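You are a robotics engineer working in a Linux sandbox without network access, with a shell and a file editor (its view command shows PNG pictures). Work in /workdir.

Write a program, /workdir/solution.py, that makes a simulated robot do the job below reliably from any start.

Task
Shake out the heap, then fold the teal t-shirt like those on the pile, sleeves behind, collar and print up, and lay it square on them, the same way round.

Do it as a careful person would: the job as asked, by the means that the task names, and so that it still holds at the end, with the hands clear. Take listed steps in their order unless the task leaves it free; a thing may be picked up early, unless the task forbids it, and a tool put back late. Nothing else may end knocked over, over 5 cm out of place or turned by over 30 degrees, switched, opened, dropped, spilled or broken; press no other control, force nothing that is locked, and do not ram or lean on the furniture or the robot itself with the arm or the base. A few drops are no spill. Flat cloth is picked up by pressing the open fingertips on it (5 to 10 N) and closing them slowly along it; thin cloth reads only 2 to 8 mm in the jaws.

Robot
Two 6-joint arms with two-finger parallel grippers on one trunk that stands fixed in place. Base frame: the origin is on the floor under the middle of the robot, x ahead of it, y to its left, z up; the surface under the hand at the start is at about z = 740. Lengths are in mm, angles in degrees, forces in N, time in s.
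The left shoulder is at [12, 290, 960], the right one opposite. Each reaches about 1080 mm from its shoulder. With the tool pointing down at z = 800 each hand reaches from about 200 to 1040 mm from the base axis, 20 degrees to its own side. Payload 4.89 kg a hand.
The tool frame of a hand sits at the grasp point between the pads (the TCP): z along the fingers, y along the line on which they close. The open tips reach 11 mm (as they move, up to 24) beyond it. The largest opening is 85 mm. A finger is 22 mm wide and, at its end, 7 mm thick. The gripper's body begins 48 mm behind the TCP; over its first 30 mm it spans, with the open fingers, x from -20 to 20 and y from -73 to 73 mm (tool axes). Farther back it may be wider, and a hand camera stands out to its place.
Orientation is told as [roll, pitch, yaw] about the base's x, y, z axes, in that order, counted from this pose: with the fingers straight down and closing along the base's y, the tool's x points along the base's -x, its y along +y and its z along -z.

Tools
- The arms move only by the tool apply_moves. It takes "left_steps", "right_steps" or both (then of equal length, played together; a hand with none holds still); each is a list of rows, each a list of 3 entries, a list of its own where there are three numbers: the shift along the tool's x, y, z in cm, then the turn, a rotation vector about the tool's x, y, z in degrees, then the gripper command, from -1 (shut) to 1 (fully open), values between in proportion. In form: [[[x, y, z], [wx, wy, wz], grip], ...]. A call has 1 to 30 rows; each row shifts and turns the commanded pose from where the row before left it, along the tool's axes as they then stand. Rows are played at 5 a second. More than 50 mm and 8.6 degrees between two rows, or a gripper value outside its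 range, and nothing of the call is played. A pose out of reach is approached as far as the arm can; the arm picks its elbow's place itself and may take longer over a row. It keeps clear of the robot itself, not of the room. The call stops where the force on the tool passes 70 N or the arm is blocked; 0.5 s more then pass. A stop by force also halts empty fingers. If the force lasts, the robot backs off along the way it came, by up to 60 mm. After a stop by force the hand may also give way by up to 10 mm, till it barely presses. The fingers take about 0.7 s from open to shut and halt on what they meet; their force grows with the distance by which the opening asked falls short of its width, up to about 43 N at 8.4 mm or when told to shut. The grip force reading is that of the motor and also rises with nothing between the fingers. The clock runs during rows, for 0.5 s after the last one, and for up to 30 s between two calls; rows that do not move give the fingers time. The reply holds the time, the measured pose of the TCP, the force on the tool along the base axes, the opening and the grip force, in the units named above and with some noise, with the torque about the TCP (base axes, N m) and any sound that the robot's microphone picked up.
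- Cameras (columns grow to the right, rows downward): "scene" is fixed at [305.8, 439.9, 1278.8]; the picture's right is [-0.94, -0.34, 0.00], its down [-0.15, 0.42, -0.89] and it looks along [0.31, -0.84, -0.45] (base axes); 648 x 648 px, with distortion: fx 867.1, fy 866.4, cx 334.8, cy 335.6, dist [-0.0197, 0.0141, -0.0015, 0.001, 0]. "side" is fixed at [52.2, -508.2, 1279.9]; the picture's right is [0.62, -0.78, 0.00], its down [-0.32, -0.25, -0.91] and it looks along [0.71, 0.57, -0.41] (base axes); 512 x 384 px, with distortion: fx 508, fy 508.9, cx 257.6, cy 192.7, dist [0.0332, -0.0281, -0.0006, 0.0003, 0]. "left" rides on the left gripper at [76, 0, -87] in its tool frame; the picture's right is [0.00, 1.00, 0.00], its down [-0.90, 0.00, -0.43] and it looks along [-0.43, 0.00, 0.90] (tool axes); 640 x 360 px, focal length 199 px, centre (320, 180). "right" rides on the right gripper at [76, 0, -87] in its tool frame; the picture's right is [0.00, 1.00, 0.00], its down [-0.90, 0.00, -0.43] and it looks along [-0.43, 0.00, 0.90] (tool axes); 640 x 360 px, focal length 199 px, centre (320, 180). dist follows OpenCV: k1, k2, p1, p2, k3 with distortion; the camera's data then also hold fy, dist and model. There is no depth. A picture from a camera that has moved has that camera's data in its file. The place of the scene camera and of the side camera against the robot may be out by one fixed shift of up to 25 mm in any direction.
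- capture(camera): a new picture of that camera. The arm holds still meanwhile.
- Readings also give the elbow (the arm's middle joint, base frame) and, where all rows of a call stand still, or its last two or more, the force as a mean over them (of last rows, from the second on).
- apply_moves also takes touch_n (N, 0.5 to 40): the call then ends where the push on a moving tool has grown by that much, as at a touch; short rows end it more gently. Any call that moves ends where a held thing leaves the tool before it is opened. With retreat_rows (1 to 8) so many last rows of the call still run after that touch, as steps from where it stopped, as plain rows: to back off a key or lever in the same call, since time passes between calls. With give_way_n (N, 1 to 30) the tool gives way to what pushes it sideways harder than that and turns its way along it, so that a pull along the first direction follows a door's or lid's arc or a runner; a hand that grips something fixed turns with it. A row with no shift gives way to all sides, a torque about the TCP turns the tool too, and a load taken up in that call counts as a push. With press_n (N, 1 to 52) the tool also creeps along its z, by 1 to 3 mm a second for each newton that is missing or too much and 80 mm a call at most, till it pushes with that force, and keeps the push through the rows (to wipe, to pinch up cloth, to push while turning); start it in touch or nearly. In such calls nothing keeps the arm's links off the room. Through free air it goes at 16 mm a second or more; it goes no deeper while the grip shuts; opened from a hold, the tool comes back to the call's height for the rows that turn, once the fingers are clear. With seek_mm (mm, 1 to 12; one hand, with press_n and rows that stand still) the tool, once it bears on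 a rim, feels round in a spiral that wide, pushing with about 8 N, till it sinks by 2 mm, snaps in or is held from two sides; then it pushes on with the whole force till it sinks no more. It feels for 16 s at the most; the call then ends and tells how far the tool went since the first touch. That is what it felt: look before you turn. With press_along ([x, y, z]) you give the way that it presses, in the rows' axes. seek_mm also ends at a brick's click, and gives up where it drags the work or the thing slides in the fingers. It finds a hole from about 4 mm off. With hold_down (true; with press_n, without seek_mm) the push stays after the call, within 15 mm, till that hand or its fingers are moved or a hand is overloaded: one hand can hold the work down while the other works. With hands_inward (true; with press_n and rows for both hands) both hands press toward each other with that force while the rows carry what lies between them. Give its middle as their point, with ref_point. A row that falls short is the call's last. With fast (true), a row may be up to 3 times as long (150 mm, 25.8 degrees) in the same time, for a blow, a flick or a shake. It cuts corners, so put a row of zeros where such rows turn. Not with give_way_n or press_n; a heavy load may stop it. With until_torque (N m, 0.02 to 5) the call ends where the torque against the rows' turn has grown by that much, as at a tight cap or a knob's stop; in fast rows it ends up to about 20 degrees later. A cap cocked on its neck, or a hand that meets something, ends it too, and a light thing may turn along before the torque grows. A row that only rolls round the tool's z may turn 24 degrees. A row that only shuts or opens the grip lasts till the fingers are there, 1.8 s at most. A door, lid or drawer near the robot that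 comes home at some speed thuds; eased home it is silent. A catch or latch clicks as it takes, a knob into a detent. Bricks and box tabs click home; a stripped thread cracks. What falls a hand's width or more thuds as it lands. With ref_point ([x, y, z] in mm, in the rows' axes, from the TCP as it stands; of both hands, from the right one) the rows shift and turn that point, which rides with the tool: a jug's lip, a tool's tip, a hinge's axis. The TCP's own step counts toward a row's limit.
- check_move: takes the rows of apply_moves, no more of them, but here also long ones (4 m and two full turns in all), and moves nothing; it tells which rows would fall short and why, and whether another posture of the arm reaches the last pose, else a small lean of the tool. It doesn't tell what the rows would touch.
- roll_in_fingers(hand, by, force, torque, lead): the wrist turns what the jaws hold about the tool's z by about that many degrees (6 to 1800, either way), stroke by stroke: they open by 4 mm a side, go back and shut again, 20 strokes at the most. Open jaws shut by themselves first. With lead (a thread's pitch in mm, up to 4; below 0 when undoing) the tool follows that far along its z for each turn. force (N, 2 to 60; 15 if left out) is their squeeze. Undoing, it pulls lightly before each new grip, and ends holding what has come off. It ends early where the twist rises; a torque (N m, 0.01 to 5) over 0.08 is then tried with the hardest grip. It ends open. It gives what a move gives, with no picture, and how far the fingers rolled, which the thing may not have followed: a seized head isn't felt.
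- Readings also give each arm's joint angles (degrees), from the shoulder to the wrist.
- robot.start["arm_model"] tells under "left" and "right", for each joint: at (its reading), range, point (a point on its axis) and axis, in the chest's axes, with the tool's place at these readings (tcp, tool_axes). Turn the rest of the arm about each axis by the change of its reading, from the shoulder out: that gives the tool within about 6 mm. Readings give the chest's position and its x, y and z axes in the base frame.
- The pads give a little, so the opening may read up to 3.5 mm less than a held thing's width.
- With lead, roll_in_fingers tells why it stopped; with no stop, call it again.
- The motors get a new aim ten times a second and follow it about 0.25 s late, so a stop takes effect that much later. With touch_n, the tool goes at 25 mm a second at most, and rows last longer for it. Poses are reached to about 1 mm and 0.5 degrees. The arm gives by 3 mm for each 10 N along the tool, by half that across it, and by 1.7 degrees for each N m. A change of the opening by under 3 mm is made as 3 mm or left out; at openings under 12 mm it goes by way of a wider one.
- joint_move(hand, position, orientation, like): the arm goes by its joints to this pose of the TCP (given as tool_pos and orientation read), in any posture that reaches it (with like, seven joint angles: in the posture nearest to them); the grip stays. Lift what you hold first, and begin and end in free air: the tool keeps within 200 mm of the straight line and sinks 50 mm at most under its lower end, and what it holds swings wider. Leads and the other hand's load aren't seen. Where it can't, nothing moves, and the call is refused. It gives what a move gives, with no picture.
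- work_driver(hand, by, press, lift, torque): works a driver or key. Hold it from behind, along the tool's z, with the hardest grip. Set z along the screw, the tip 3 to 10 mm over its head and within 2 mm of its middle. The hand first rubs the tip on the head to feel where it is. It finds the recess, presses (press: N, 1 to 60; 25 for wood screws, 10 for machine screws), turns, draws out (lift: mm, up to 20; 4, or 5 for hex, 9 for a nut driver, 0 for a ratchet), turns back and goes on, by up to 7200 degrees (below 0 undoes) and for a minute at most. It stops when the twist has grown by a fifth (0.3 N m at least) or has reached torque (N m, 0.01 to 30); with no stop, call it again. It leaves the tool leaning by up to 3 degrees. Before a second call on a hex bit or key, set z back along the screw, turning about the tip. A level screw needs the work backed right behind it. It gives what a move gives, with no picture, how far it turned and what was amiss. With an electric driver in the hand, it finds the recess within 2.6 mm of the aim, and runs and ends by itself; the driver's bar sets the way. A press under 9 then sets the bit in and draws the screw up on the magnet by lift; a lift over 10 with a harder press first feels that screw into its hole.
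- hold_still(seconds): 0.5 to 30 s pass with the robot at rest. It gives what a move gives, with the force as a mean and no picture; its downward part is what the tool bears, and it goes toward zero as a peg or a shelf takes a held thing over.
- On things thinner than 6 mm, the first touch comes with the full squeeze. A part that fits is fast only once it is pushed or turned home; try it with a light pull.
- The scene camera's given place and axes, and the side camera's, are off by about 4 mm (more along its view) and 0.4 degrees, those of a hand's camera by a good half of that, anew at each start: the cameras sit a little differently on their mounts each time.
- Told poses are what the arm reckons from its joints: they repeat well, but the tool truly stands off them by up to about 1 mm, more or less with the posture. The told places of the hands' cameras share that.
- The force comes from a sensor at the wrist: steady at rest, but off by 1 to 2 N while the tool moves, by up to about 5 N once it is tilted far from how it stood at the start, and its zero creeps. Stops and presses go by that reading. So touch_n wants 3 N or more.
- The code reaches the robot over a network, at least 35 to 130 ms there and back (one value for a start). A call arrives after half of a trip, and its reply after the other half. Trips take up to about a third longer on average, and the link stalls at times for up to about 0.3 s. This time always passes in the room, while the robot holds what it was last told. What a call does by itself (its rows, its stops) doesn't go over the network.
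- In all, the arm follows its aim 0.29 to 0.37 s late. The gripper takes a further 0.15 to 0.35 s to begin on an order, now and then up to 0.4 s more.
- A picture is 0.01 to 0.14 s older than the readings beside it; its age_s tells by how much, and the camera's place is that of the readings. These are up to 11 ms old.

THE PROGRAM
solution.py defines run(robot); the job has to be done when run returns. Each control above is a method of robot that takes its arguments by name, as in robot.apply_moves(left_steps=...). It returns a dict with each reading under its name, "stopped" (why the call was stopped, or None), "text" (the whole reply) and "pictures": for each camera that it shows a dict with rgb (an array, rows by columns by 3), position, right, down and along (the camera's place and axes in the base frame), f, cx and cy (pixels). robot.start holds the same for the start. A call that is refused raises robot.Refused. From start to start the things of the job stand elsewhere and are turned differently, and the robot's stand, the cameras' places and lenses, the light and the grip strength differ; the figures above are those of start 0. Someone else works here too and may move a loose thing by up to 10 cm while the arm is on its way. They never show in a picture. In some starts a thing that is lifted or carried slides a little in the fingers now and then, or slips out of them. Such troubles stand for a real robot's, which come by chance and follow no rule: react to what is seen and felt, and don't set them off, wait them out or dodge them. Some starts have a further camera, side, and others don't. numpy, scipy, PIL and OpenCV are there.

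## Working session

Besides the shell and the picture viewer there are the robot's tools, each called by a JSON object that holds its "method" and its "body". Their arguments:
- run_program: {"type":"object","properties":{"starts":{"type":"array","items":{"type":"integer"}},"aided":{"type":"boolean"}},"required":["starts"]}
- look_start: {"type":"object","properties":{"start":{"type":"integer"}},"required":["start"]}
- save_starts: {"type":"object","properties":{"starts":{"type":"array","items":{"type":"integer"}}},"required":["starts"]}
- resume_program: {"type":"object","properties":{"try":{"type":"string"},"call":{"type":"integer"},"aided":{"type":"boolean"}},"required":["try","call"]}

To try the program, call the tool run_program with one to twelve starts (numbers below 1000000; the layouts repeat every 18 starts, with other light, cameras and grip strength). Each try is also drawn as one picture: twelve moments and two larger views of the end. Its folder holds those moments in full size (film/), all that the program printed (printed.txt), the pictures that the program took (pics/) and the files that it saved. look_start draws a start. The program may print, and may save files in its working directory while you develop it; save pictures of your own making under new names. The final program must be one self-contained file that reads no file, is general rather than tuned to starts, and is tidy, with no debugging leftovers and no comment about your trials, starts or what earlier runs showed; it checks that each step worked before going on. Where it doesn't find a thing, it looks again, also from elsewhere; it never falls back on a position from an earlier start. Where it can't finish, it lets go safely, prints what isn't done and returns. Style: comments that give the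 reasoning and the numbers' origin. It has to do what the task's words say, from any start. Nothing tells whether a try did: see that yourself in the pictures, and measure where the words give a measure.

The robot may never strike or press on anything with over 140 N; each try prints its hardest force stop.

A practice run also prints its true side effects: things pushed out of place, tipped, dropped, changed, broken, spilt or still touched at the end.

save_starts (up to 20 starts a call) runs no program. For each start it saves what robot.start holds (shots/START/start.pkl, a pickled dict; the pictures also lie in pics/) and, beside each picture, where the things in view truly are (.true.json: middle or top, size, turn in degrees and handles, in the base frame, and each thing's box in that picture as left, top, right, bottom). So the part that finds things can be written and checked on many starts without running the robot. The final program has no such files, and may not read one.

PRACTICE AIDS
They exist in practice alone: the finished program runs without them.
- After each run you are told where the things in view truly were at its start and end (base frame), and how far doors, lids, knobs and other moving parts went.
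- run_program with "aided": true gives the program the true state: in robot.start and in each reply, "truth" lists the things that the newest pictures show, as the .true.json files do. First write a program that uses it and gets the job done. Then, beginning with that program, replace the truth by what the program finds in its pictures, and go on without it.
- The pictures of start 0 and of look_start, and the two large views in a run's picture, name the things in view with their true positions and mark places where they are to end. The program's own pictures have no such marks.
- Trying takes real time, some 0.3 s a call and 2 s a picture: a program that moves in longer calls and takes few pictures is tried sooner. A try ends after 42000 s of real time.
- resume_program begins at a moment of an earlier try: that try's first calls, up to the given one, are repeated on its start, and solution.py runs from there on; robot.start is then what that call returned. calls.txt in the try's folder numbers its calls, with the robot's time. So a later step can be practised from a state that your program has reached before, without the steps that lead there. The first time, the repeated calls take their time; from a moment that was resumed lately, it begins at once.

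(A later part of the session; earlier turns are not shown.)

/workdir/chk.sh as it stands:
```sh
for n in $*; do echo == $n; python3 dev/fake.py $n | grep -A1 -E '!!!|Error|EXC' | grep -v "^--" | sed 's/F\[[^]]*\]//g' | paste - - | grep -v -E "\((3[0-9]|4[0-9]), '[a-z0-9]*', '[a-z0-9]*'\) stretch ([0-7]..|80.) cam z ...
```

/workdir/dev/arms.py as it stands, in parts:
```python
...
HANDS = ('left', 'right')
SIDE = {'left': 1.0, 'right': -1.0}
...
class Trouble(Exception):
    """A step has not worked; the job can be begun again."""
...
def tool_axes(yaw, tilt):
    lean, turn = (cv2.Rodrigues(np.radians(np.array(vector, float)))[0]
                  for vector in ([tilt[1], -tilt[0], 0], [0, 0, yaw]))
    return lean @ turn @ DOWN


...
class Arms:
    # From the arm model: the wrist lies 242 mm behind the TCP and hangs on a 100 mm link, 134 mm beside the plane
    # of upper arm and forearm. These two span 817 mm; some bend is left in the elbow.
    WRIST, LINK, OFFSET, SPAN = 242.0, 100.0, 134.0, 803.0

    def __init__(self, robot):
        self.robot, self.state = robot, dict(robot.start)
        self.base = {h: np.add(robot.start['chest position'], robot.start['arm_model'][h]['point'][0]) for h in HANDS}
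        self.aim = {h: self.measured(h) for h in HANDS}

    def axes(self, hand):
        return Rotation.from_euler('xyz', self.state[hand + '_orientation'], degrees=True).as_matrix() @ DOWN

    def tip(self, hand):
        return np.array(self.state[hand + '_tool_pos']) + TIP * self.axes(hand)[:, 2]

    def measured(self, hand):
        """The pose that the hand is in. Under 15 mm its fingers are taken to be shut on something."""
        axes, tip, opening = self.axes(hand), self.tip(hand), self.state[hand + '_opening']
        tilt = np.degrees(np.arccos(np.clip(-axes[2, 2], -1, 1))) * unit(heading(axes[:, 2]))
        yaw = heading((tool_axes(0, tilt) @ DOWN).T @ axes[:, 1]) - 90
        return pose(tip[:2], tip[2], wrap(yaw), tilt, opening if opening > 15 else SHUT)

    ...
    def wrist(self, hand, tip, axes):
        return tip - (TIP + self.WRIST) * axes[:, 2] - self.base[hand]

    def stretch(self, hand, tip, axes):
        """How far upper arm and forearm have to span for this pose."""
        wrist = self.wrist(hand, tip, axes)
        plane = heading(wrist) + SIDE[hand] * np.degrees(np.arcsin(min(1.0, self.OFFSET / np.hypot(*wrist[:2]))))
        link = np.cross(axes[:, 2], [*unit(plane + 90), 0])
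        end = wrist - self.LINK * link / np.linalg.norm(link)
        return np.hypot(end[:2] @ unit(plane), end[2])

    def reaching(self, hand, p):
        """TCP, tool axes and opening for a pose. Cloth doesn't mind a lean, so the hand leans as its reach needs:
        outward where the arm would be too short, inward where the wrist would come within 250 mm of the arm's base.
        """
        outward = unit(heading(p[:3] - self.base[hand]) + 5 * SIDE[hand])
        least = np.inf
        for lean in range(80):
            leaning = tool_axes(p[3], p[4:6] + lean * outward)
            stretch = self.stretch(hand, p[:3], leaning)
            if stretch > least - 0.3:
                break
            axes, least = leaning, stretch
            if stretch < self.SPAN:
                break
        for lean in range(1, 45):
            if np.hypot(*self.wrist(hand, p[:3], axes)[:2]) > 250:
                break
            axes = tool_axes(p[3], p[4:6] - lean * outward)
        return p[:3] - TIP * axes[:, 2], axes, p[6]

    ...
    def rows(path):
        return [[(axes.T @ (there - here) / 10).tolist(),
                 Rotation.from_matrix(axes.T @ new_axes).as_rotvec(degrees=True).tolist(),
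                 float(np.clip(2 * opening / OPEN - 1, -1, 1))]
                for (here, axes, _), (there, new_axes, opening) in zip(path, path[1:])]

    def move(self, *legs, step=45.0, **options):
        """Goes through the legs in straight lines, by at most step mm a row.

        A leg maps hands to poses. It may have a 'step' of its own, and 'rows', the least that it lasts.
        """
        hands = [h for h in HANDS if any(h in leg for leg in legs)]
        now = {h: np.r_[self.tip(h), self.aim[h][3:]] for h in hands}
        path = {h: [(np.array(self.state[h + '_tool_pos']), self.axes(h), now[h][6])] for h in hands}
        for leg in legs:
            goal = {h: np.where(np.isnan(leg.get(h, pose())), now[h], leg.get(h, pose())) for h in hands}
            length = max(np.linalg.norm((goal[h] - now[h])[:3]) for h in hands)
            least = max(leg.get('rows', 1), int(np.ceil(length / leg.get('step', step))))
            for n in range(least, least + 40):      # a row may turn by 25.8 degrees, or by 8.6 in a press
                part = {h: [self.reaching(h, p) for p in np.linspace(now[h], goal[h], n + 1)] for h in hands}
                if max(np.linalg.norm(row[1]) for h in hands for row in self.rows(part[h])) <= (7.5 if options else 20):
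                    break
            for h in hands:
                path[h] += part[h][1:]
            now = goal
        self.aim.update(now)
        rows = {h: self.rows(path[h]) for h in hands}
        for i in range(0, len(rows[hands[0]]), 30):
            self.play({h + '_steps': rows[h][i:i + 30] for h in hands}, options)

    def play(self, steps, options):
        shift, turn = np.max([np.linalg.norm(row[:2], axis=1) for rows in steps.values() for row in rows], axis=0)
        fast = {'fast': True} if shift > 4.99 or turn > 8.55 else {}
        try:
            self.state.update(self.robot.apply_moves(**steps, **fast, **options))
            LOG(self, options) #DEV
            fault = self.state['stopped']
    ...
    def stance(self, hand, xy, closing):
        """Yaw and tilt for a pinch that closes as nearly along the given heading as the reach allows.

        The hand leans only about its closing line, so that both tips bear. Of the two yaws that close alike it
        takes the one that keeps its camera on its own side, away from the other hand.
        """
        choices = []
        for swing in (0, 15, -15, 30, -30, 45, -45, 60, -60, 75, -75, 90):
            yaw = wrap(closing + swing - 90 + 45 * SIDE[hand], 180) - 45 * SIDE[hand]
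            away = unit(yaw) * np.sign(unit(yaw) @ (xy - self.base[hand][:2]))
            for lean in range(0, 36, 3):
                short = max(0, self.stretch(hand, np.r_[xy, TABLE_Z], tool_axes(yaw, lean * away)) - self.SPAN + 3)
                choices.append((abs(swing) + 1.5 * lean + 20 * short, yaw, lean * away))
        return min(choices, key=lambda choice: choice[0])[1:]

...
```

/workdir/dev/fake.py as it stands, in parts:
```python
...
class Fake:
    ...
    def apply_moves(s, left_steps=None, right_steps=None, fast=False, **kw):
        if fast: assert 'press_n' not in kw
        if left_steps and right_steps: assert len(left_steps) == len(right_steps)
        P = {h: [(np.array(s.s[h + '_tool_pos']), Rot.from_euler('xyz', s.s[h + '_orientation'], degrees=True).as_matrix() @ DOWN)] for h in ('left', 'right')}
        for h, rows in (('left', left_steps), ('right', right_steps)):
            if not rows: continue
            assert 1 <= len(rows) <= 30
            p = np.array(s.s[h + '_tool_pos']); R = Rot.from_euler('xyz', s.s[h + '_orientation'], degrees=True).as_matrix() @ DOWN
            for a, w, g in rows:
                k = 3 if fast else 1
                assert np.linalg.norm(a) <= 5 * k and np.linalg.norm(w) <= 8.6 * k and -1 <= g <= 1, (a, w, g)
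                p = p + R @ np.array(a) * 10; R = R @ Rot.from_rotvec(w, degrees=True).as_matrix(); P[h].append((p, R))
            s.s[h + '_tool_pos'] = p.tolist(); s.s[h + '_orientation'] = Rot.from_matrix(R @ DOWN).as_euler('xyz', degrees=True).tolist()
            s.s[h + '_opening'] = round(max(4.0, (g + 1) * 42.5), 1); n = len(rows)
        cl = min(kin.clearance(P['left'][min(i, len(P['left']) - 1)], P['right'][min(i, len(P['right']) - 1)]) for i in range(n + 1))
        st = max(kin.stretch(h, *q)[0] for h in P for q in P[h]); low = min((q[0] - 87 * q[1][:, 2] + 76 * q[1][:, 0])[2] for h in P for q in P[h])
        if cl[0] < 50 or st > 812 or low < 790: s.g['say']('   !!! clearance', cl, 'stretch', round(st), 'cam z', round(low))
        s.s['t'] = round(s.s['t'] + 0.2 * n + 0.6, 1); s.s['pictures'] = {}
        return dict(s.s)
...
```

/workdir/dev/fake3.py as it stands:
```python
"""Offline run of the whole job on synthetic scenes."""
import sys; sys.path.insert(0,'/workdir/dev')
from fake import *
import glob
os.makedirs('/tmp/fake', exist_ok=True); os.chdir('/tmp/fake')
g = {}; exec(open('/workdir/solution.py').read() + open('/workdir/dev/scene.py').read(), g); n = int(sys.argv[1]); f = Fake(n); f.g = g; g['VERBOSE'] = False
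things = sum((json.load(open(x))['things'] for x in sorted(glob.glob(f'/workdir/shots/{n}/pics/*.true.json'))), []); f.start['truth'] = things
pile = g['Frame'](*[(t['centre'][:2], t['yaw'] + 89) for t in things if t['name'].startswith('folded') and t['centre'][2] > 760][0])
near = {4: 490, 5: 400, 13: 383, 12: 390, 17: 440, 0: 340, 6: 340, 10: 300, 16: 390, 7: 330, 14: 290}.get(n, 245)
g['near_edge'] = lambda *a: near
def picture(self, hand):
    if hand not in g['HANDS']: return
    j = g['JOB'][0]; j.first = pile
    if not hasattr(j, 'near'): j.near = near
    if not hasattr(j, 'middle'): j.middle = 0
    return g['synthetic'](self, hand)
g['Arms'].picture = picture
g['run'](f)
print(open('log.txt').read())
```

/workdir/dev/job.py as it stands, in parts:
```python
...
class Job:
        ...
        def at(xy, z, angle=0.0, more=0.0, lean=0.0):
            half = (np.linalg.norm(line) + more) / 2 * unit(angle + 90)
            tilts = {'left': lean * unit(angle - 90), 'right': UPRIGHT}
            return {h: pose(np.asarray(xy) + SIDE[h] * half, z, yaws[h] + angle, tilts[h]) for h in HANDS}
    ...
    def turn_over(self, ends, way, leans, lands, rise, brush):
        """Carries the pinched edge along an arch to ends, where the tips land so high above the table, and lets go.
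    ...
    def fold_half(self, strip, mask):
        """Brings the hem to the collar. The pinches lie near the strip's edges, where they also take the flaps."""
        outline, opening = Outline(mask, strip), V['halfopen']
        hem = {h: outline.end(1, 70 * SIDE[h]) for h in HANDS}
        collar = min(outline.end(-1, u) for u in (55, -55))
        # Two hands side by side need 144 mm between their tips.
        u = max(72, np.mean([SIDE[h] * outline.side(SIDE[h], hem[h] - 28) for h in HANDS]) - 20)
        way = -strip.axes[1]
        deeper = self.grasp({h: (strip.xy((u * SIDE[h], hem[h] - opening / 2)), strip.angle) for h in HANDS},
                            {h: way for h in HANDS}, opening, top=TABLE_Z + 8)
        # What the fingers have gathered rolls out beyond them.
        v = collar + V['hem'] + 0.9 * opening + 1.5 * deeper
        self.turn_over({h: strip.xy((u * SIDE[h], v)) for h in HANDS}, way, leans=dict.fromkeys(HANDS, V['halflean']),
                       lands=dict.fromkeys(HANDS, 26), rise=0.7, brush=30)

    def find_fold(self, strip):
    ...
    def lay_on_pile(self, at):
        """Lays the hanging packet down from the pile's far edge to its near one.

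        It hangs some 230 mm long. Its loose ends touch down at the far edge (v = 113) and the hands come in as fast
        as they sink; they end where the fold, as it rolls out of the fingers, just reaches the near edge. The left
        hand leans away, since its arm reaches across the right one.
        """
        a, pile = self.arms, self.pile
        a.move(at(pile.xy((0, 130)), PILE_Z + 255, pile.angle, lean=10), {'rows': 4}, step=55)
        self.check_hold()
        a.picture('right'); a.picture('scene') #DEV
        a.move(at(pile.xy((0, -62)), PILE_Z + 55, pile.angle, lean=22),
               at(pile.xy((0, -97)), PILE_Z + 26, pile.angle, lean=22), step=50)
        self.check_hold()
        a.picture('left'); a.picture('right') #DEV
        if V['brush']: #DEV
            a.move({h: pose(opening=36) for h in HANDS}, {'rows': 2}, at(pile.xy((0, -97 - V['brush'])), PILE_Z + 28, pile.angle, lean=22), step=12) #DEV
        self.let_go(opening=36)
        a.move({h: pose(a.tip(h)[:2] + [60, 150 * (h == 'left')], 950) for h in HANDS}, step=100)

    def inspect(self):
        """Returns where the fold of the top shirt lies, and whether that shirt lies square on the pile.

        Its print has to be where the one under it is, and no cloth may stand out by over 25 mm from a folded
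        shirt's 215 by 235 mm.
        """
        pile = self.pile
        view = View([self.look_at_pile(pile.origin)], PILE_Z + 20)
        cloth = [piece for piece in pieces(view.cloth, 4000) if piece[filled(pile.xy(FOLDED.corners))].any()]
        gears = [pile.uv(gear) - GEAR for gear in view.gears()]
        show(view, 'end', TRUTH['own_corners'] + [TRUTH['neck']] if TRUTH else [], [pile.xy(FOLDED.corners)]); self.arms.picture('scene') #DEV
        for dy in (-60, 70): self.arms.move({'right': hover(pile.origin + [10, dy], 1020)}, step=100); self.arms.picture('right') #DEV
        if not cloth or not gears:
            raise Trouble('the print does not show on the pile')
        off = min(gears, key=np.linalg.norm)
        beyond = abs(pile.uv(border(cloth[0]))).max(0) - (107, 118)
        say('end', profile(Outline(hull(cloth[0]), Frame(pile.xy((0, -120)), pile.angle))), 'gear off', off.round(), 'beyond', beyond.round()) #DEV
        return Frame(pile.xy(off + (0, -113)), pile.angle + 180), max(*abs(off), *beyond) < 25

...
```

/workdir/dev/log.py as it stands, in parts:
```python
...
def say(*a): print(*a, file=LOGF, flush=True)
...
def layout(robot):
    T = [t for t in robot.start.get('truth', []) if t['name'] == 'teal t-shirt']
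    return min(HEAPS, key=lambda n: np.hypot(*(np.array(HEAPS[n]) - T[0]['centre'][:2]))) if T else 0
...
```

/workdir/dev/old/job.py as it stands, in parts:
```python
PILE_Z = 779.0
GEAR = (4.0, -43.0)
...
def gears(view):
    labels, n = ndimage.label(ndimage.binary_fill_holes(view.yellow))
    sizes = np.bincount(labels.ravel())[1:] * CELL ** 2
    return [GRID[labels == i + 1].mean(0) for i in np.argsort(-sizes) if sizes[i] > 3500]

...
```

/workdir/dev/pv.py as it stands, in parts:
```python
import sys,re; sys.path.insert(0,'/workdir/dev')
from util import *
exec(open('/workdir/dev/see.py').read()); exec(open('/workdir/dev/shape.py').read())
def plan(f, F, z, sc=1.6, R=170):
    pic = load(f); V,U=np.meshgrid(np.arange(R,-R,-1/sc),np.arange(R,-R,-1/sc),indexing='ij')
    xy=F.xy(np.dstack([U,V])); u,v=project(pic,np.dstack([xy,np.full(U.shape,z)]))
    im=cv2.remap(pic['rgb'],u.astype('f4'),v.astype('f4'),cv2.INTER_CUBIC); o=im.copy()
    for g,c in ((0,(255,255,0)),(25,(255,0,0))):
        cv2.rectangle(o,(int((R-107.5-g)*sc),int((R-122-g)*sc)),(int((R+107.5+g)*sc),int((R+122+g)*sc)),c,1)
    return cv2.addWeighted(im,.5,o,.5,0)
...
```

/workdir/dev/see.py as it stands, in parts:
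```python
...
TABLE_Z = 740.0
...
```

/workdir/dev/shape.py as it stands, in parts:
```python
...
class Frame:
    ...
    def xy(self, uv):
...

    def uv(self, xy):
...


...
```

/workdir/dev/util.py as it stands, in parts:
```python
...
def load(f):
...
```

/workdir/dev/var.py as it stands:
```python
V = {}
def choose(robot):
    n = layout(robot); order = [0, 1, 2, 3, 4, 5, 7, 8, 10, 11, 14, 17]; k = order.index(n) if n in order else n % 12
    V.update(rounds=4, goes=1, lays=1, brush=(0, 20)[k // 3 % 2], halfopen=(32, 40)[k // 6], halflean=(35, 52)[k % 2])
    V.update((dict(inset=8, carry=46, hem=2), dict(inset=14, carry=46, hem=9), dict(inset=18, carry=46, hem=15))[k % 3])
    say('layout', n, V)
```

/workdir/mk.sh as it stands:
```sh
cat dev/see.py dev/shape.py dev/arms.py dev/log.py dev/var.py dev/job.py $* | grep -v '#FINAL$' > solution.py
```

```bash
cd /workdir && for s in 36 21 25 29 22 8 20 28 23 35; do echo "=== $s"; grep -E "^(pile|packet|end|layout)" runs/015_start$s/log.txt | cut -c1-260; done; cat runs/015_start36/printed.txt | head -20; ls runs/015_start36; python3 -c "
import json
for t in json.load(open('/workdir/shots/0/pics/000_right.true.json'))['things']:
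    if 'shirt' in t['name']: print(t)"; cat dev/ev2.py
```

```text
=== 36
layout 0 {'rounds': 4, 'goes': 1, 'lays': 1, 'brush': 0, 'halfopen': 32, 'halflean': 35, 'inset': 8, 'carry': 46, 'hem': 2}
pile [ 505. -433.] 8.5 0.88 truth [506.0, -430.0, 771.0] -80.0 middle 0
pile [ 505. -433.] 8.5 0.88 truth [506.0, -430.0, 771.0] -80.0 middle 0
packet L[108, 105, 103, None, None, None] R[-100, -103, -103, None, None, None] ends[[6, 6, 7, 7, 9], [240, 242, 244, 241, 239]] top 776.0 neck [12. 24.]
end L[103, 105, 96, None, None, None] R[-104, -105, -101, None, None, None] ends[[-7, -11, -13, -12, -10], [221, 227, 230, 230, 217]] top 817.0 neck [  6. 231.] gear off [-1. 10.] beyond [-2. 15.]
=== 21
layout 3 {'rounds': 4, 'goes': 1, 'lays': 1, 'brush': 20, 'halfopen': 32, 'halflean': 52, 'inset': 8, 'carry': 46, 'hem': 2}
pile [ 456. -428.] -18.5 0.85 truth [457.0, -426.0, 771.0] -107.0 middle 1
pile [ 455. -428.] -18.0 0.84 truth [457.0, -426.0, 771.0] -107.0 middle 0
packet L[101, 102, 99, None, None, None] R[-103, -104, -105, None, None, None] ends[[6, 6, 5, 5, 8], [242, 242, 243, 241, 238]] top 778.0 neck [-4. 24.]
end L[104, 100, 97, None, None, None] R[-101, -106, -102, None, None, None] ends[[-5, -9, -11, -10, -6], [223, 226, 228, 228, 221]] top 821.0 neck [ -3. 233.] gear off [-4. 11.] beyond [-2. 13.]
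=== 25
layout 7 {'rounds': 4, 'goes': 1, 'lays': 1, 'brush': 0, 'halfopen': 40, 'halflean': 35, 'inset': 8, 'carry': 46, 'hem': 2}
pile [ 525. -284.] -15.9 0.83 truth [525.0, -284.0, 771.0] -105.0 middle 141
pile [ 525. -284.] -15.9 0.83 truth [525.0, -284.0, 771.0] -105.0 middle 141
packet L[104, 104, 102, None, None, None] R[-102, -104, -104, None, None, None] ends[[8, 1, 2, 2, 8], [240, 242, 242, 240, 240]] top 775.0 neck [ 0. 27.]
end L[101, 98, 95, None, None, None] R[-102, -107, -106, None, None, None] ends[[2, -4, -9, -7, -3], [221, 226, 227, 226, 220]] top 816.0 neck [-12. 232.] gear off [-8. 12.] beyond [ 1. 11.]
=== 29
layout 11 {'rounds': 4, 'goes': 1, 'lays': 1, 'brush': 20, 'halfopen': 40, 'halflean': 52, 'inset': 8, 'carry': 46, 'hem': 2}
pile [ 479. -453.] 4.3 0.87 truth [478.0, -450.0, 771.0] -84.0 middle 0
pile [ 479. -453.] 4.3 0.87 truth [478.0, -450.0, 771.0] -84.0 middle 0
packet L[102, 102, 101, None, None, None] R[-108, -108, -107, None, None, None] ends[[-2, -4, -2, 1, 4], [236, 239, 244, 243, 242]] top 777.0 neck [ 0. 25.]
end L[98, 101, 101, None, None, None] R[-105, -109, -111, None, None, None] ends[[0, -2, -3, 1, 4], [225, 231, 233, 234, 229]] top 814.0 neck [  4. 236.] gear off [-4. 18.] beyond [5. 5.]
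=== 22
layout 4 {'rounds': 4, 'goes': 1, 'lays': 1, 'brush': 20, 'halfopen': 32, 'halflean': 35, 'inset': 14, 'carry': 46, 'hem': 9}
pile [ 664. -520.] 9.0 0.86 truth [663.0, -522.0, 771.0] -80.0 middle 0
pile [ 663. -521.] 8.9 0.85 truth [663.0, -522.0, 771.0] -80.0 middle 0
packet L[107, 107, 105, None, None, None] R[-101, -101, -99, None, None, None] ends[[20, 20, 16, 15, 24], [248, 248, 248, 243, 240]] top 778.0 neck [-2. 24.]
end L[104, 117, 109, None, None, None] R[-106, -112, -111, None, None, None] ends[[-3, -6, -10, -9, -7], [223, 228, 231, 232, 224]] top 818.0 neck [-17. 237.] gear off [-18.  20.] beyond [15. 12.]
=== 8
layout 8 {'rounds': 4, 'goes': 1, 'lays': 1, 'brush': 0, 'halfopen': 40, 'halflean': 52, 'inset': 14, 'carry': 46, 'hem': 9}
pile [ 443. -259.] -23.0 0.83 truth [438.0, -255.0, 771.0] -112.0 middle 175
pile [ 442. -259.] -23.0 0.84 truth [438.0, -255.0, 771.0] -112.0 middle 176
packet L[102, 105, 105, None, None, None] R[-107, -109, -107, None, None, None] ends[[14, 8, 15, 22, 25], [245, 247, 254, 251, 250]] top 778.0 neck [ 9. 26.]
end L[103, 104, 98, None, None, None] R[-101, -111, -114, None, None, None] ends[[4, -1, -6, -1, 2], [229, 233, 234, 233, 224]] top 819.0 neck [  4. 238.] gear off [-1. 25.] beyond [7. 7.]
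=== 20
layout 2 {'rounds': 4, 'goes': 1, 'lays': 1, 'brush': 0, 'halfopen': 32, 'halflean': 35, 'inset': 18, 'carry': 46, 'hem': 15}
pile [ 476. -448.] 12.6 0.88 truth [474.0, -446.0, 771.0] -76.0 middle 0
pile [ 476. -449.] 12.6 0.88 truth [474.0, -446.0, 771.0] -76.0 middle 0
packet L[109, 108, 106, None, None, None] R[-101, -102, -102, None, None, None] ends[[3, 3, 7, 13, 19], [239, 241, 245, 247, 245]] top 778.0 neck [12. 23.]
end L[100, 102, 90, None, None, None] R[-105, -105, -97, None, None, None] ends[[-11, -16, -17, -14, -13], [216, 227, 228, 227, 212]] top 822.0 neck [  2. 226.] gear off [-3. 11.] beyond [-2. 18.]
=== 28
layout 10 {'rounds': 4, 'goes': 1, 'lays': 1, 'brush': 0, 'halfopen': 40, 'halflean': 35, 'inset': 18, 'carry': 46, 'hem': 15}
pile [ 502. -313.] 2.0 0.88 truth [499.0, -312.0, 771.0] -87.0 middle 92
pile [ 502. -313.] 2.0 0.87 truth [499.0, -312.0, 771.0] -87.0 middle 92
packet L[107, 107, 104, None, None, None] R[-101, -105, -104, None, None, None] ends[[22, 11, 13, 16, 16], [244, 247, 249, 250, 248]] top 776.0 neck [ 8. 25.]
end L[104, 102, 95, None, None, None] R[-99, -108, -108, None, None, None] ends[[-6, -11, -14, -13, -12], [223, 231, 233, 233, 223]] top 820.0 neck [-11. 235.] gear off [-5. 20.] beyond [ 3. 17.]
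=== 23
layout 5 {'rounds': 4, 'goes': 1, 'lays': 1, 'brush': 20, 'halfopen': 32, 'halflean': 52, 'inset': 18, 'carry': 46, 'hem': 15}
pile [ 617. -283.] -2.5 0.83 truth [617.0, -282.0, 771.0] -91.0 middle 121
pile [ 616. -283.] -2.6 0.84 truth [617.0, -282.0, 771.0] -91.0 middle 121
packet L[103, 104, 99, None, None, None] R[-103, -106, -105, None, None, None] ends[[12, 3, 9, 18, 23], [242, 245, 249, 248, 247]] top 779.0 neck [-1. 28.]
end L[99, 99, 88, None, None, None] R[-99, -95, -88, None, None, None] ends[[-20, -23, -22, -17, -15], [214, 217, 218, 215, 209]] top 825.0 neck [ 16. 209.] gear off [3. 1.] beyond [-8. 25.]
=== 35
layout 17 {'rounds': 4, 'goes': 1, 'lays': 1, 'brush': 20, 'halfopen': 40, 'halflean': 52, 'inset': 18, 'carry': 46, 'hem': 15}
pile [ 669. -292.] 6.3 0.88 truth [666.0, -290.0, 771.0] -82.0 middle 119
pile [ 669. -292.] 6.3 0.88 truth [666.0, -290.0, 771.0] -82.0 middle 119
packet L[109, 110, 106, None, None, None] R[-101, -105, -108, None, None, None] ends[[13, 11, 13, 14, 19], [245, 245, 249, 248, 247]] top 781.0 neck [17. 26.]
end L[103, 107, 103, None, None, None] R[-105, -98, -91, None, None, None] ends[[-13, -16, -15, -11, -5], [219, 224, 234, 231, 226]] top 824.0 neck [ 32. 225.] gear off [ 5. 13.] beyond [ 1. 18.]
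Done: the shirt lies folded on the pile.
calls.txt
film.png
log.txt
printed.txt
solution.py
v01_look.png
v02_strip.png
v03_look.png
v04_look.png
v05_look.png
v06_look.png
v07_look.png
v08_end.png
{'name': 'teal t-shirt', 'centre': [637.0, -92.0, 775.0], 'corners': [[520.0, -113.0, 743.0], [720.0, -149.0, 799.0], [726.0, -54.0, 770.0], [571.0, 12.0, 745.0]], 'top_z': 842.0, 'own_corners': [[684.0, -138.0, 741.0], [620.0, -110.0, 741.0], [603.0, 9.0, 741.0], [662.0, -54.0, 741.0]], 'lies_open': 0.17, 'neck': [651.0, -69.0, 816.0], 'box': [396, 132, 484, 232]}
{'name': 'folded teal t-shirt', 'centre': [505.0, -430.0, 771.0], 'size': [215.0, 244.0, 21.0], 'yaw': -80.0, 'tilt': 0, 'foot_top_z': [761.0, 781.0], 'box': [197, 53, 331, 187]}
{'name': 'folded teal t-shirt', 'centre': [517.0, -418.0, 750.0], 'size': [215.0, 244.0, 21.0], 'yaw': -83.0, 'tilt': 0, 'foot_top_z': [738.0, 762.0], 'box': [307, 59, 333, 178]}
import sys,re; sys.path.insert(0,'/workdir/dev')
from pv import *
# usage: ev2.py cols rundirs...   packet | end, from the saved plan views
ims=[]
def redraw(f,F,R=165,sc=1.15):
    V,U=np.meshgrid(np.arange(R,-R,-1/sc),np.arange(R*.85,-R*.85,-1/sc),indexing='ij'); c=to_cell(F.xy(np.dstack([U,V]))).astype('f4')
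    im=cv2.remap(cv2.imread(f)[...,::-1].copy(),c[...,0],c[...,1],cv2.INTER_CUBIC); o=im.copy()
    cv2.rectangle(o,(int((R*.85-107.5)*sc),int((R-122)*sc)),(int((R*.85+107.5)*sc),int((R+122)*sc)),(255,255,0),1)
    return cv2.addWeighted(im,.5,o,.5,0)
for d in sys.argv[2:]:
    log=open(d+'/log.txt').read(); m=re.findall(r"^pile \[\s*(\S+)\s+(\S+)\s*\] (\S+) \S+ truth (\[.*?\]|None) (\S+)",log,re.M); e=sorted(glob.glob(d+'/v*_end.png'))
    if not e: continue
    m=m[-1]; F=Frame(eval(m[3])[:2],float(m[4])+90) if m[3]!='None' else Frame([float(m[0]),float(m[1])],float(m[2])+1.5)
    m=re.findall(r'^frame \[\s*(\S+)\s+(\S+)\s*\] (\S+)',log,re.M)[-1]; S=Frame([float(m[0]),float(m[1])],float(m[2]))
    ims+=[label(redraw(sorted(glob.glob(d+'/v*_look.png'))[-1],Frame(S.xy((0,125)),S.angle)),d[5:]),redraw(e[-1],F)]
tile(ims,int(sys.argv[1]),'a')
```

```bash
cd /workdir && python3 - <<'E'
import re
p='dev/arms.py'; s=open(p).read()
s=s.replace("""    # From the arm model: the wrist lies 242 mm behind the TCP and hangs on a 100 mm link, 134 mm beside the plane
    # of upper arm and forearm. These two span 817 mm; some bend is left in the elbow.
    WRIST, LINK, OFFSET, SPAN = 242.0, 100.0, 134.0, 803.0
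""","""    # From the arm model: the wrist lies 242 mm behind the TCP and hangs on a 100 mm link, 134 mm beside the plane
    # of upper arm and forearm. These two span from 150 to 817 mm; the elbow is kept off both of its limits.
    WRIST, LINK, OFFSET, SPAN = 242.0, 100.0, 134.0, (180.0, 803.0)
    TRUNK = 275.0     # a wrist that stays so far ahead keeps its link clear of the trunk
""")
s=s.replace("""        outward where the arm would be too short, inward where the wrist would come within 250 mm of the arm's base.
""","""        outward where the arm would be too short, and back toward the robot where the arm would be cramped.
""")
s=s.replace("if stretch < self.SPAN:","if stretch < self.SPAN[1]:").replace("- self.SPAN + 3)","- self.SPAN[1] + 3)")
s=s.replace("""        for lean in range(1, 45):
            if np.hypot(*self.wrist(hand, p[:3], axes)[:2]) > 250:
                break
            axes = tool_axes(p[3], p[4:6] - lean * outward)
""","""        for lean in range(1, 60):
            ahead = (self.base[hand] + self.wrist(hand, p[:3], axes))[0]
            if ahead > self.TRUNK and self.stretch(hand, p[:3], axes) > self.SPAN[0]:
                break
            axes = tool_axes(p[3], p[4:6] - (lean, 0))
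""")
s=s.replace("""            self.play({h + '_steps': rows[h][i:i + 30] for h in hands}, options)
""","""            self.play({h + '_steps': rows[h][i:i + 30] for h in hands}, options)
        # A call ends without a word at a row that is out of reach. The next move then starts from where the hand is.
        miss = max(np.linalg.norm(self.tip(h) - now[h][:3]) for h in hands)
        if miss > 20:
            self.aim.update({h: self.measured(h) for h in hands})
        if miss > 60:
            raise Trouble('a pose is out of reach')
""")
open(p,'w').write(s)
p='dev/job.py'; s=open(p).read()
s=s.replace("pile.xy((0, 130))","pile.xy((0, 138))").replace("pile.xy((0, -62))","pile.xy((0, -54))").replace("pile.xy((0, -97))","pile.xy((0, -89))").replace("-97 - V","-89 - V")
open(p,'w').write(s)
E
grep -n "SPAN" dev/*.py | grep -v old | head; sed -n 1,5p dev/pv.py
```

```text
dev/arms.py:44:    WRIST, LINK, OFFSET, SPAN = 242.0, 100.0, 134.0, (180.0, 803.0)
dev/arms.py:92:            if stretch < self.SPAN[1]:
dev/arms.py:96:            if ahead > self.TRUNK and self.stretch(hand, p[:3], axes) > self.SPAN[0]:
dev/arms.py:167:                short = max(0, self.stretch(hand, np.r_[xy, TABLE_Z], tool_axes(yaw, lean * away)) - self.SPAN[1] + 3)
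import sys,re; sys.path.insert(0,'/workdir/dev')
from util import *
exec(open('/workdir/dev/see.py').read()); exec(open('/workdir/dev/shape.py').read())
def plan(f, F, z, sc=1.6, R=170):
    pic = load(f); V,U=np.meshgrid(np.arange(R,-R,-1/sc),np.arange(R,-R,-1/sc),indexing='ij')
```

```bash
cd /workdir && python3 - <<'E'
p='dev/arms.py'; s=open(p).read()
s=s.replace("""    def reaching(self, hand, p):""","""    def cramp(self, hand, tip, axes):
        \"\"\"By how much this pose is too near the robot.\"\"\"
        ahead = (self.base[hand] + self.wrist(hand, tip, axes))[0]
        return max(0.0, self.TRUNK - ahead, self.SPAN[0] - self.stretch(hand, tip, axes))

    def reaching(self, hand, p):""")
s=s.replace("""            ahead = (self.base[hand] + self.wrist(hand, p[:3], axes))[0]
            if ahead > self.TRUNK and self.stretch(hand, p[:3], axes) > self.SPAN[0]:
""","""            if not self.cramp(hand, p[:3], axes):
""")
s=s.replace("""            for lean in range(0, 36, 3):
                short = max(0, self.stretch(hand, np.r_[xy, TABLE_Z], tool_axes(yaw, lean * away)) - self.SPAN[1] + 3)
                choices.append((abs(swing) + 1.5 * lean + 20 * short, yaw, lean * away))
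""","""            for lean in range(-21, 36, 3):
                place = hand, np.r_[xy, TABLE_Z], tool_axes(yaw, lean * away)
                short = max(self.cramp(*place), self.stretch(*place) - self.SPAN[1] + 3)
                choices.append((abs(swing) + 1.5 * abs(lean) + 20 * short, yaw, lean * away))
""")
s=s.replace("""            self.aim.update({h: self.measured(h) for h in hands})
        if miss""","""            self.aim.update({h: np.r_[self.measured(h)[:6], now[h][6]] for h in hands})
        if miss""")
open(p,'w').write(s)
p='dev/fake.py'; s=open(p).read()
s=s.replace("""        if cl[0] < 50 or st > 812 or low < 790: s.g['say']('   !!! clearance', cl, 'stretch', round(st), 'cam z', round(low))""","""        mn = min(kin.stretch(h, *q)[0] for h in P for q in P[h]); wx = min((q[0] - 242 * q[1][:, 2])[0] for h in P for q in P[h])
        if cl[0] < 50 or st > 812 or low < 790 or mn < 170 or wx < 270: s.g['say']('   !!! clearance', cl, 'stretch', round(mn), round(st), 'cam z', round(low), 'wx', round(wx))""")
open(p,'w').write(s)
open('dev/var.py','w').write('''V = {}
def choose(robot):
    n = layout(robot); order = [1, 4, 5, 6, 8, 9, 12, 13, 14, 15, 16, 17]; k = order.index(n) if n in order else n % 12
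    V.update(rounds=4, goes=1, lays=1, brush=0, halfopen=36, halflean=50, inset=8, carry=46, hem=2)
    say('layout', n, V)
''')
E
sh mk.sh; for n in 1 4 5 6 8 9 12 13 14 15 16 17; do echo == $n; python3 dev/fake3.py $n > /tmp/f$n.txt 2>&1; grep -A1 -E '!!!|EXC|Mishap|Error' /tmp/f$n.txt | cut -c1-200; done
```

```text
== 1
== 4
   !!! clearance (124, 'fingers', 'fingers') stretch 319 799 cam z 780 wx 354
  [    3] t=88.4   | l [548, 79, 766] [48, -37, -92] F[0.0, 0.0, 0.0] o4.0 | r [548, -79, 766] [-48, -37, 92] F[0.0, 0.0, 0.0] o4.0
   !!! clearance (124, 'fingers', 'fingers') stretch 262 323 cam z 780 wx 304
  [    3] t=90.4   | l [498, 79, 830] [48, -37, -92] F[0.0, 0.0, 0.0] o30.0 | r [498, -79, 830] [-48, -37, 92] F[0.0, 0.0, 0.0] o30.0
--
   !!! clearance (66, 'w2', 'w2') stretch 644 821 cam z 1009 wx 622
  [    4] t=102.2   | l [787, -423, 1034] [55, -54, -109] F[0.0, 0.0, 0.0] o4.0 | r [814, -570, 1034] [0, 0, 101] F[0.0, 0.0, 0.0] o4.0
   !!! clearance (111, 'w3', 'w2') stretch 462 821 cam z 870 wx 533
  [    4] t=104.2   | l [563, -464, 805] [2, -27, -80] F[0.0, 0.0, 0.0] o4.0 | r [591, -612, 805] [0, 0, 101] F[0.0, 0.0, 0.0] o4.0
== 5
== 6
== 8
== 9
== 12
== 13
== 14
== 15
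== 16
== 17
   !!! clearance (118, 'w3', 'w3') stretch 245 797 cam z 785 wx 295
  [    3] t=87.0   | l [498, 202, 766] [50, 0, -90] F[0.0, 0.0, 0.0] o4.0 | r [498, 44, 766] [-48, -34, 91] F[0.0, 0.0, 0.0] o4.0
   !!! clearance (118, 'w3', 'w3') stretch 199 381 cam z 785 wx 277
  [    3] t=89.0   | l [448, 202, 830] [40, 0, -90] F[0.0, 0.0, 0.0] o30.0 | r [448, 44, 830] [-39, -34, 87] F[0.0, 0.0, 0.0] o30.0
```

```bash
cd /workdir && python3 - <<'E'
p='dev/job.py'; s=open(p).read()
s=s.replace("""        self.turn_over({h: strip.xy((u * SIDE[h], v)) for h in HANDS}, way, leans=dict.fromkeys(HANDS, V['halflean']),
                       lands=dict.fromkeys(HANDS, 26), rise=0.7, brush=30)
""","""        # A hand that already leans sideways to reach leans less into the turn, so its camera stays off the table.
        self.turn_over({h: strip.xy((u * SIDE[h], v)) for h in HANDS}, way,
                       leans={h: V['halflean'] - np.hypot(*self.arms.aim[h][4:6]) / 3 for h in HANDS},
                       lands=dict.fromkeys(HANDS, 26), rise=0.7, brush=30)
""")
s=s.replace("pile.xy((0, 138))","pile.xy((0, 122))")
s=s.replace("""        a.move(at(pile.xy((0, -54)), PILE_Z + 55, pile.angle, lean=22),
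""","""        a.move(at(pile.xy((0, 122)), PILE_Z + 238, pile.angle, lean=10),
               at(pile.xy((0, -54)), PILE_Z + 55, pile.angle, lean=22),
""")
s=s.replace("gears = [pile.uv(gear) - GEAR for gear in view.gears()]","gears = [pile.uv(gear) - (0, -22) for gear in view.gears()]")
s=s.replace("- (107, 118)","- (107, 122)").replace("off + (0, -113)","off + (0, -122)")
open(p,'w').write(s)
E
sh mk.sh; for n in 4 17; do echo == $n; python3 dev/fake3.py $n > /tmp/f$n.txt 2>&1; grep -A1 -E '!!!|EXC|Mishap|Error' /tmp/f$n.txt | cut -c1-200; done
```

```text
== 4
   !!! clearance (66, 'w2', 'w2') stretch 640 813 cam z 1009 wx 608
  [    4] t=102.6   | l [771, -426, 1034] [55, -55, -109] F[0.0, 0.0, 0.0] o4.0 | r [798, -573, 1034] [0, 0, 101] F[0.0, 0.0, 0.0] o4.0
   !!! clearance (111, 'w3', 'w2') stretch 462 813 cam z 870 wx 533
  [    4] t=104.8   | l [563, -464, 805] [2, -27, -80] F[0.0, 0.0, 0.0] o4.0 | r [591, -612, 805] [0, 0, 101] F[0.0, 0.0, 0.0] o4.0
== 17
```

{"method": "run_program", "body": {"starts": [55,58,59,60,62,63,66,67,68,69,70,71], "aided": true}}

```text
start 55: the program ran to its end; ended at 163 s after 87 calls; force stops 0; side effects: none; picture: runs/016_start55/film.png
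truly, at the start (base frame, mm): teal t-shirt middle [505.0, 48.0, 775.0], its own corners (two of the hem, then the upper outer ends) [[516.0, -16.0, 741.0], [481.0, 44.0, 741.0], [536.0, 150.0, 741.0], [547.0, 64.0, 741.0]], the middle of its top edge [529.0, 60.0, 816.0], 17% lying open; folded teal t-shirt middle [428.0, -237.0, 771.0], turned -68.0 degrees; folded teal t-shirt middle [437.0, -227.0, 750.0], turned -71.0 degrees
truly, at the end (base frame, mm): teal t-shirt middle [404.0, -236.0, 796.0], its own corners (two of the hem, then the upper outer ends) [[469.0, -130.0, 788.0], [515.0, -250.0, 799.0], [443.0, -292.0, 797.0], [405.0, -179.0, 789.0]], the middle of its top edge [528.0, -198.0, 783.0], 27% lying open; folded teal t-shirt middle [428.0, -237.0, 771.0], turned -68.0 degrees; folded teal t-shirt middle [437.0, -227.0, 750.0], turned -71.0 degrees
Done: the shirt lies folded on the pile.

start 58: the program ran to its end; ended at 161 s after 87 calls; force stops 0; side effects: none; picture: runs/016_start58/film.png
truly, at the start (base frame, mm): teal t-shirt middle [745.0, -224.0, 775.0], its own corners (two of the hem, then the upper outer ends) [[771.0, -284.0, 741.0], [723.0, -233.0, 741.0], [753.0, -118.0, 741.0], [783.0, -199.0, 741.0]], the middle of its top edge [766.0, -207.0, 816.0], 17% lying open; folded teal t-shirt middle [664.0, -522.0, 771.0], turned -80.0 degrees; folded teal t-shirt middle [675.0, -510.0, 750.0], turned -82.0 degrees
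truly, at the end (base frame, mm): teal t-shirt middle [659.0, -529.0, 799.0], its own corners (two of the hem, then the upper outer ends) [[760.0, -470.0, 788.0], [771.0, -586.0, 789.0], [692.0, -568.0, 801.0], [680.0, -509.0, 792.0]], the middle of its top edge [781.0, -511.0, 782.0], 26% lying open; folded teal t-shirt middle [664.0, -522.0, 771.0], turned -80.0 degrees; folded teal t-shirt middle [675.0, -510.0, 750.0], turned -82.0 degrees
Done: the shirt lies folded on the pile.

start 59: the program ran to its end; ended at 153 s after 87 calls; force stops 0; side effects: none; picture: runs/016_start59/film.png
truly, at the start (base frame, mm): teal t-shirt middle [670.0, 117.0, 775.0], its own corners (two of the hem, then the upper outer ends) [[703.0, 61.0, 741.0], [649.0, 104.0, 741.0], [665.0, 223.0, 741.0], [705.0, 147.0, 741.0]], the middle of its top edge [689.0, 136.0, 816.0], 17% lying open; folded teal t-shirt middle [617.0, -282.0, 771.0], turned -91.0 degrees; folded teal t-shirt middle [625.0, -280.0, 750.0], turned -94.0 degrees
truly, at the end (base frame, mm): teal t-shirt middle [610.0, -284.0, 795.0], its own corners (two of the hem, then the upper outer ends) [[728.0, -211.0, 788.0], [719.0, -340.0, 792.0], [652.0, -330.0, 790.0], [627.0, -268.0, 793.0]], the middle of its top edge [730.0, -286.0, 783.0], 29% lying open; folded teal t-shirt middle [617.0, -282.0, 771.0], turned -91.0 degrees; folded teal t-shirt middle [625.0, -280.0, 750.0], turned -94.0 degrees
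Done: the shirt lies folded on the pile.

start 60: the program ran to its end; ended at 169 s after 87 calls; force stops 0; side effects: none; picture: runs/016_start60/film.png
truly, at the start (base frame, mm): teal t-shirt middle [664.0, 0.0, 775.0], its own corners (two of the hem, then the upper outer ends) [[681.0, -63.0, 741.0], [640.0, -6.0, 741.0], [685.0, 104.0, 741.0], [704.0, 20.0, 741.0]], the middle of its top edge [687.0, 14.0, 816.0], 17% lying open; folded teal t-shirt middle [499.0, -291.0, 771.0], turned -90.0 degrees; folded teal t-shirt middle [508.0, -287.0, 750.0], turned -92.0 degrees
truly, at the end (base frame, mm): teal t-shirt middle [499.0, -291.0, 796.0], its own corners (two of the hem, then the upper outer ends) [[593.0, -221.0, 787.0], [612.0, -372.0, 794.0], [526.0, -353.0, 791.0], [514.0, -227.0, 803.0]], the middle of its top edge [621.0, -285.0, 778.0], 28% lying open; folded teal t-shirt middle [499.0, -291.0, 771.0], turned -90.0 degrees; folded teal t-shirt middle [508.0, -287.0, 750.0], turned -92.0 degrees
Done: the shirt lies folded on the pile.

start 62: the program ran to its end; ended at 157 s after 87 calls; force stops 0; side effects: none; picture: runs/016_start62/film.png
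truly, at the start (base frame, mm): teal t-shirt middle [428.0, 117.0, 775.0], its own corners (two of the hem, then the upper outer ends) [[425.0, 52.0, 741.0], [403.0, 119.0, 741.0], [481.0, 210.0, 741.0], [473.0, 124.0, 741.0]], the middle of its top edge [454.0, 123.0, 816.0], 17% lying open; folded teal t-shirt middle [438.0, -255.0, 771.0], turned -112.0 degrees; folded teal t-shirt middle [448.0, -252.0, 750.0], turned -114.0 degrees
truly, at the end (base frame, mm): teal t-shirt middle [437.0, -263.0, 796.0], its own corners (two of the hem, then the upper outer ends) [[540.0, -239.0, 791.0], [503.0, -362.0, 789.0], [433.0, -330.0, 792.0], [494.0, -232.0, 791.0]], the middle of its top edge [549.0, -317.0, 774.0], 28% lying open; folded teal t-shirt middle [438.0, -255.0, 771.0], turned -112.0 degrees; folded teal t-shirt middle [448.0, -252.0, 750.0], turned -114.0 degrees
Done: the shirt lies folded on the pile.

start 63: the program ran to its end; ended at 157 s after 87 calls; force stops 0; side effects: none; picture: runs/016_start63/film.png
truly, at the start (base frame, mm): teal t-shirt middle [534.0, 88.0, 775.0], its own corners (two of the hem, then the upper outer ends) [[580.0, 43.0, 741.0], [517.0, 71.0, 741.0], [501.0, 190.0, 741.0], [559.0, 126.0, 741.0]], the middle of its top edge [547.0, 112.0, 816.0], 17% lying open; folded teal t-shirt middle [478.0, -337.0, 771.0], turned -73.0 degrees; folded teal t-shirt middle [487.0, -324.0, 750.0], turned -76.0 degrees
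truly, at the end (base frame, mm): teal t-shirt middle [467.0, -342.0, 795.0], its own corners (two of the hem, then the upper outer ends) [[553.0, -254.0, 786.0], [585.0, -367.0, 787.0], [493.0, -383.0, 791.0], [473.0, -271.0, 790.0]], the middle of its top edge [593.0, -310.0, 782.0], 28% lying open; folded teal t-shirt middle [478.0, -337.0, 771.0], turned -73.0 degrees; folded teal t-shirt middle [487.0, -324.0, 750.0], turned -76.0 degrees
Done: the shirt lies folded on the pile.

start 66: the program ran to its end; ended at 148 s after 87 calls; force stops 0; side effects: none; picture: runs/016_start66/film.png
truly, at the start (base frame, mm): teal t-shirt middle [601.0, -35.0, 775.0], its own corners (two of the hem, then the upper outer ends) [[618.0, -98.0, 741.0], [578.0, -41.0, 741.0], [625.0, 69.0, 741.0], [642.0, -16.0, 741.0]], the middle of its top edge [625.0, -22.0, 816.0], 17% lying open; folded teal t-shirt middle [563.0, -320.0, 771.0], turned -93.0 degrees; folded teal t-shirt middle [572.0, -320.0, 750.0], turned -96.0 degrees
truly, at the end (base frame, mm): teal t-shirt middle [557.0, -331.0, 796.0], its own corners (two of the hem, then the upper outer ends) [[663.0, -290.0, 791.0], [654.0, -412.0, 786.0], [590.0, -398.0, 795.0], [591.0, -277.0, 799.0]], the middle of its top edge [685.0, -341.0, 781.0], 27% lying open; folded teal t-shirt middle [563.0, -320.0, 771.0], turned -93.0 degrees; folded teal t-shirt middle [572.0, -320.0, 750.0], turned -96.0 degrees
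Done: the shirt lies folded on the pile.

start 67: the program ran to its end; ended at 161 s after 87 calls; force stops 0; side effects: none; picture: runs/016_start67/film.png
truly, at the start (base frame, mm): teal t-shirt middle [658.0, 4.0, 775.0], its own corners (two of the hem, then the upper outer ends) [[688.0, -54.0, 741.0], [636.0, -7.0, 741.0], [657.0, 110.0, 741.0], [693.0, 32.0, 741.0]], the middle of its top edge [678.0, 23.0, 816.0], 17% lying open; folded teal t-shirt middle [570.0, -289.0, 771.0], turned -74.0 degrees; folded teal t-shirt middle [579.0, -276.0, 750.0], turned -77.0 degrees
truly, at the end (base frame, mm): teal t-shirt middle [563.0, -296.0, 795.0], its own corners (two of the hem, then the upper outer ends) [[617.0, -145.0, 780.0], [670.0, -327.0, 787.0], [618.0, -323.0, 790.0], [600.0, -299.0, 800.0]], the middle of its top edge [685.0, -261.0, 783.0], 29% lying open; folded teal t-shirt middle [570.0, -289.0, 771.0], turned -74.0 degrees; folded teal t-shirt middle [579.0, -276.0, 750.0], turned -77.0 degrees
Done: the shirt lies folded on the pile.

start 68: the program ran to its end; ended at 160 s after 87 calls; force stops 0; side effects: none; picture: runs/016_start68/film.png
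truly, at the start (base frame, mm): teal t-shirt middle [616.0, 13.0, 775.0], its own corners (two of the hem, then the upper outer ends) [[646.0, -45.0, 741.0], [594.0, 2.0, 741.0], [617.0, 119.0, 741.0], [652.0, 40.0, 741.0]], the middle of its top edge [636.0, 31.0, 816.0], 17% lying open; folded teal t-shirt middle [486.0, -269.0, 771.0], turned -77.0 degrees; folded teal t-shirt middle [496.0, -256.0, 750.0], turned -80.0 degrees
truly, at the end (base frame, mm): teal t-shirt middle [477.0, -270.0, 795.0], its own corners (two of the hem, then the upper outer ends) [[574.0, -194.0, 789.0], [588.0, -309.0, 784.0], [516.0, -324.0, 796.0], [494.0, -205.0, 791.0]], the middle of its top edge [600.0, -237.0, 782.0], 27% lying open; folded teal t-shirt middle [486.0, -269.0, 771.0], turned -77.0 degrees; folded teal t-shirt middle [496.0, -256.0, 750.0], turned -80.0 degrees
Done: the shirt lies folded on the pile.

start 69: the program ran to its end; ended at 155 s after 87 calls; force stops 0; side effects: none; picture: runs/016_start69/film.png
truly, at the start (base frame, mm): teal t-shirt middle [529.0, -60.0, 775.0], its own corners (two of the hem, then the upper outer ends) [[560.0, -117.0, 741.0], [508.0, -71.0, 741.0], [526.0, 47.0, 741.0], [564.0, -30.0, 741.0]], the middle of its top edge [548.0, -41.0, 816.0], 17% lying open; folded teal t-shirt middle [422.0, -386.0, 771.0], turned -89.0 degrees; folded teal t-shirt middle [431.0, -382.0, 750.0], turned -91.0 degrees; yellow filament refill middle [953.0, -575.0, 815.0], turned -95.0 degrees
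truly, at the end (base frame, mm): teal t-shirt middle [414.0, -392.0, 796.0], its own corners (two of the hem, then the upper outer ends) [[518.0, -323.0, 786.0], [519.0, -489.0, 784.0], [429.0, -459.0, 791.0], [452.0, -329.0, 792.0]], the middle of its top edge [545.0, -397.0, 781.0], 28% lying open; folded teal t-shirt middle [422.0, -386.0, 771.0], turned -89.0 degrees; folded teal t-shirt middle [431.0, -382.0, 750.0], turned -91.0 degrees
Done: the shirt lies folded on the pile.

start 70: the program ran to its end; ended at 156 s after 87 calls; force stops 0; side effects: none; picture: runs/016_start70/film.png
truly, at the start (base frame, mm): teal t-shirt middle [605.0, 70.0, 775.0], its own corners (two of the hem, then the upper outer ends) [[610.0, 5.0, 741.0], [580.0, 68.0, 741.0], [646.0, 168.0, 741.0], [649.0, 82.0, 741.0]], the middle of its top edge [630.0, 79.0, 816.0], 17% lying open; folded teal t-shirt middle [565.0, -291.0, 771.0], turned -60.0 degrees; folded teal t-shirt middle [571.0, -283.0, 750.0], turned -63.0 degrees
truly, at the end (base frame, mm): teal t-shirt middle [566.0, -291.0, 794.0], its own corners (two of the hem, then the upper outer ends) [[624.0, -174.0, 794.0], [673.0, -270.0, 797.0], [620.0, -329.0, 791.0], [575.0, -248.0, 786.0]], the middle of its top edge [674.0, -233.0, 779.0], 29% lying open; folded teal t-shirt middle [565.0, -291.0, 771.0], turned -60.0 degrees; folded teal t-shirt middle [571.0, -283.0, 750.0], turned -63.0 degrees
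Done: the shirt lies folded on the pile.

start 71: the program ran to its end; ended at 161 s after 87 calls; force stops 0; side effects: none; picture: runs/016_start71/film.png
truly, at the start (base frame, mm): teal t-shirt middle [731.0, 17.0, 775.0], its own corners (two of the hem, then the upper outer ends) [[744.0, -47.0, 741.0], [707.0, 13.0, 741.0], [761.0, 119.0, 741.0], [773.0, 34.0, 741.0]], the middle of its top edge [755.0, 29.0, 816.0], 17% lying open; folded teal t-shirt middle [666.0, -290.0, 771.0], turned -82.0 degrees; folded teal t-shirt middle [678.0, -279.0, 750.0], turned -85.0 degrees
truly, at the end (base frame, mm): teal t-shirt middle [649.0, -296.0, 795.0], its own corners (two of the hem, then the upper outer ends) [[754.0, -216.0, 791.0], [767.0, -327.0, 789.0], [681.0, -316.0, 787.0], [661.0, -250.0, 789.0]], the middle of its top edge [769.0, -288.0, 783.0], 27% lying open; folded teal t-shirt middle [666.0, -290.0, 771.0], turned -82.0 degrees; folded teal t-shirt middle [678.0, -279.0, 750.0], turned -85.0 degrees
Done: the shirt lies folded on the pile.
```

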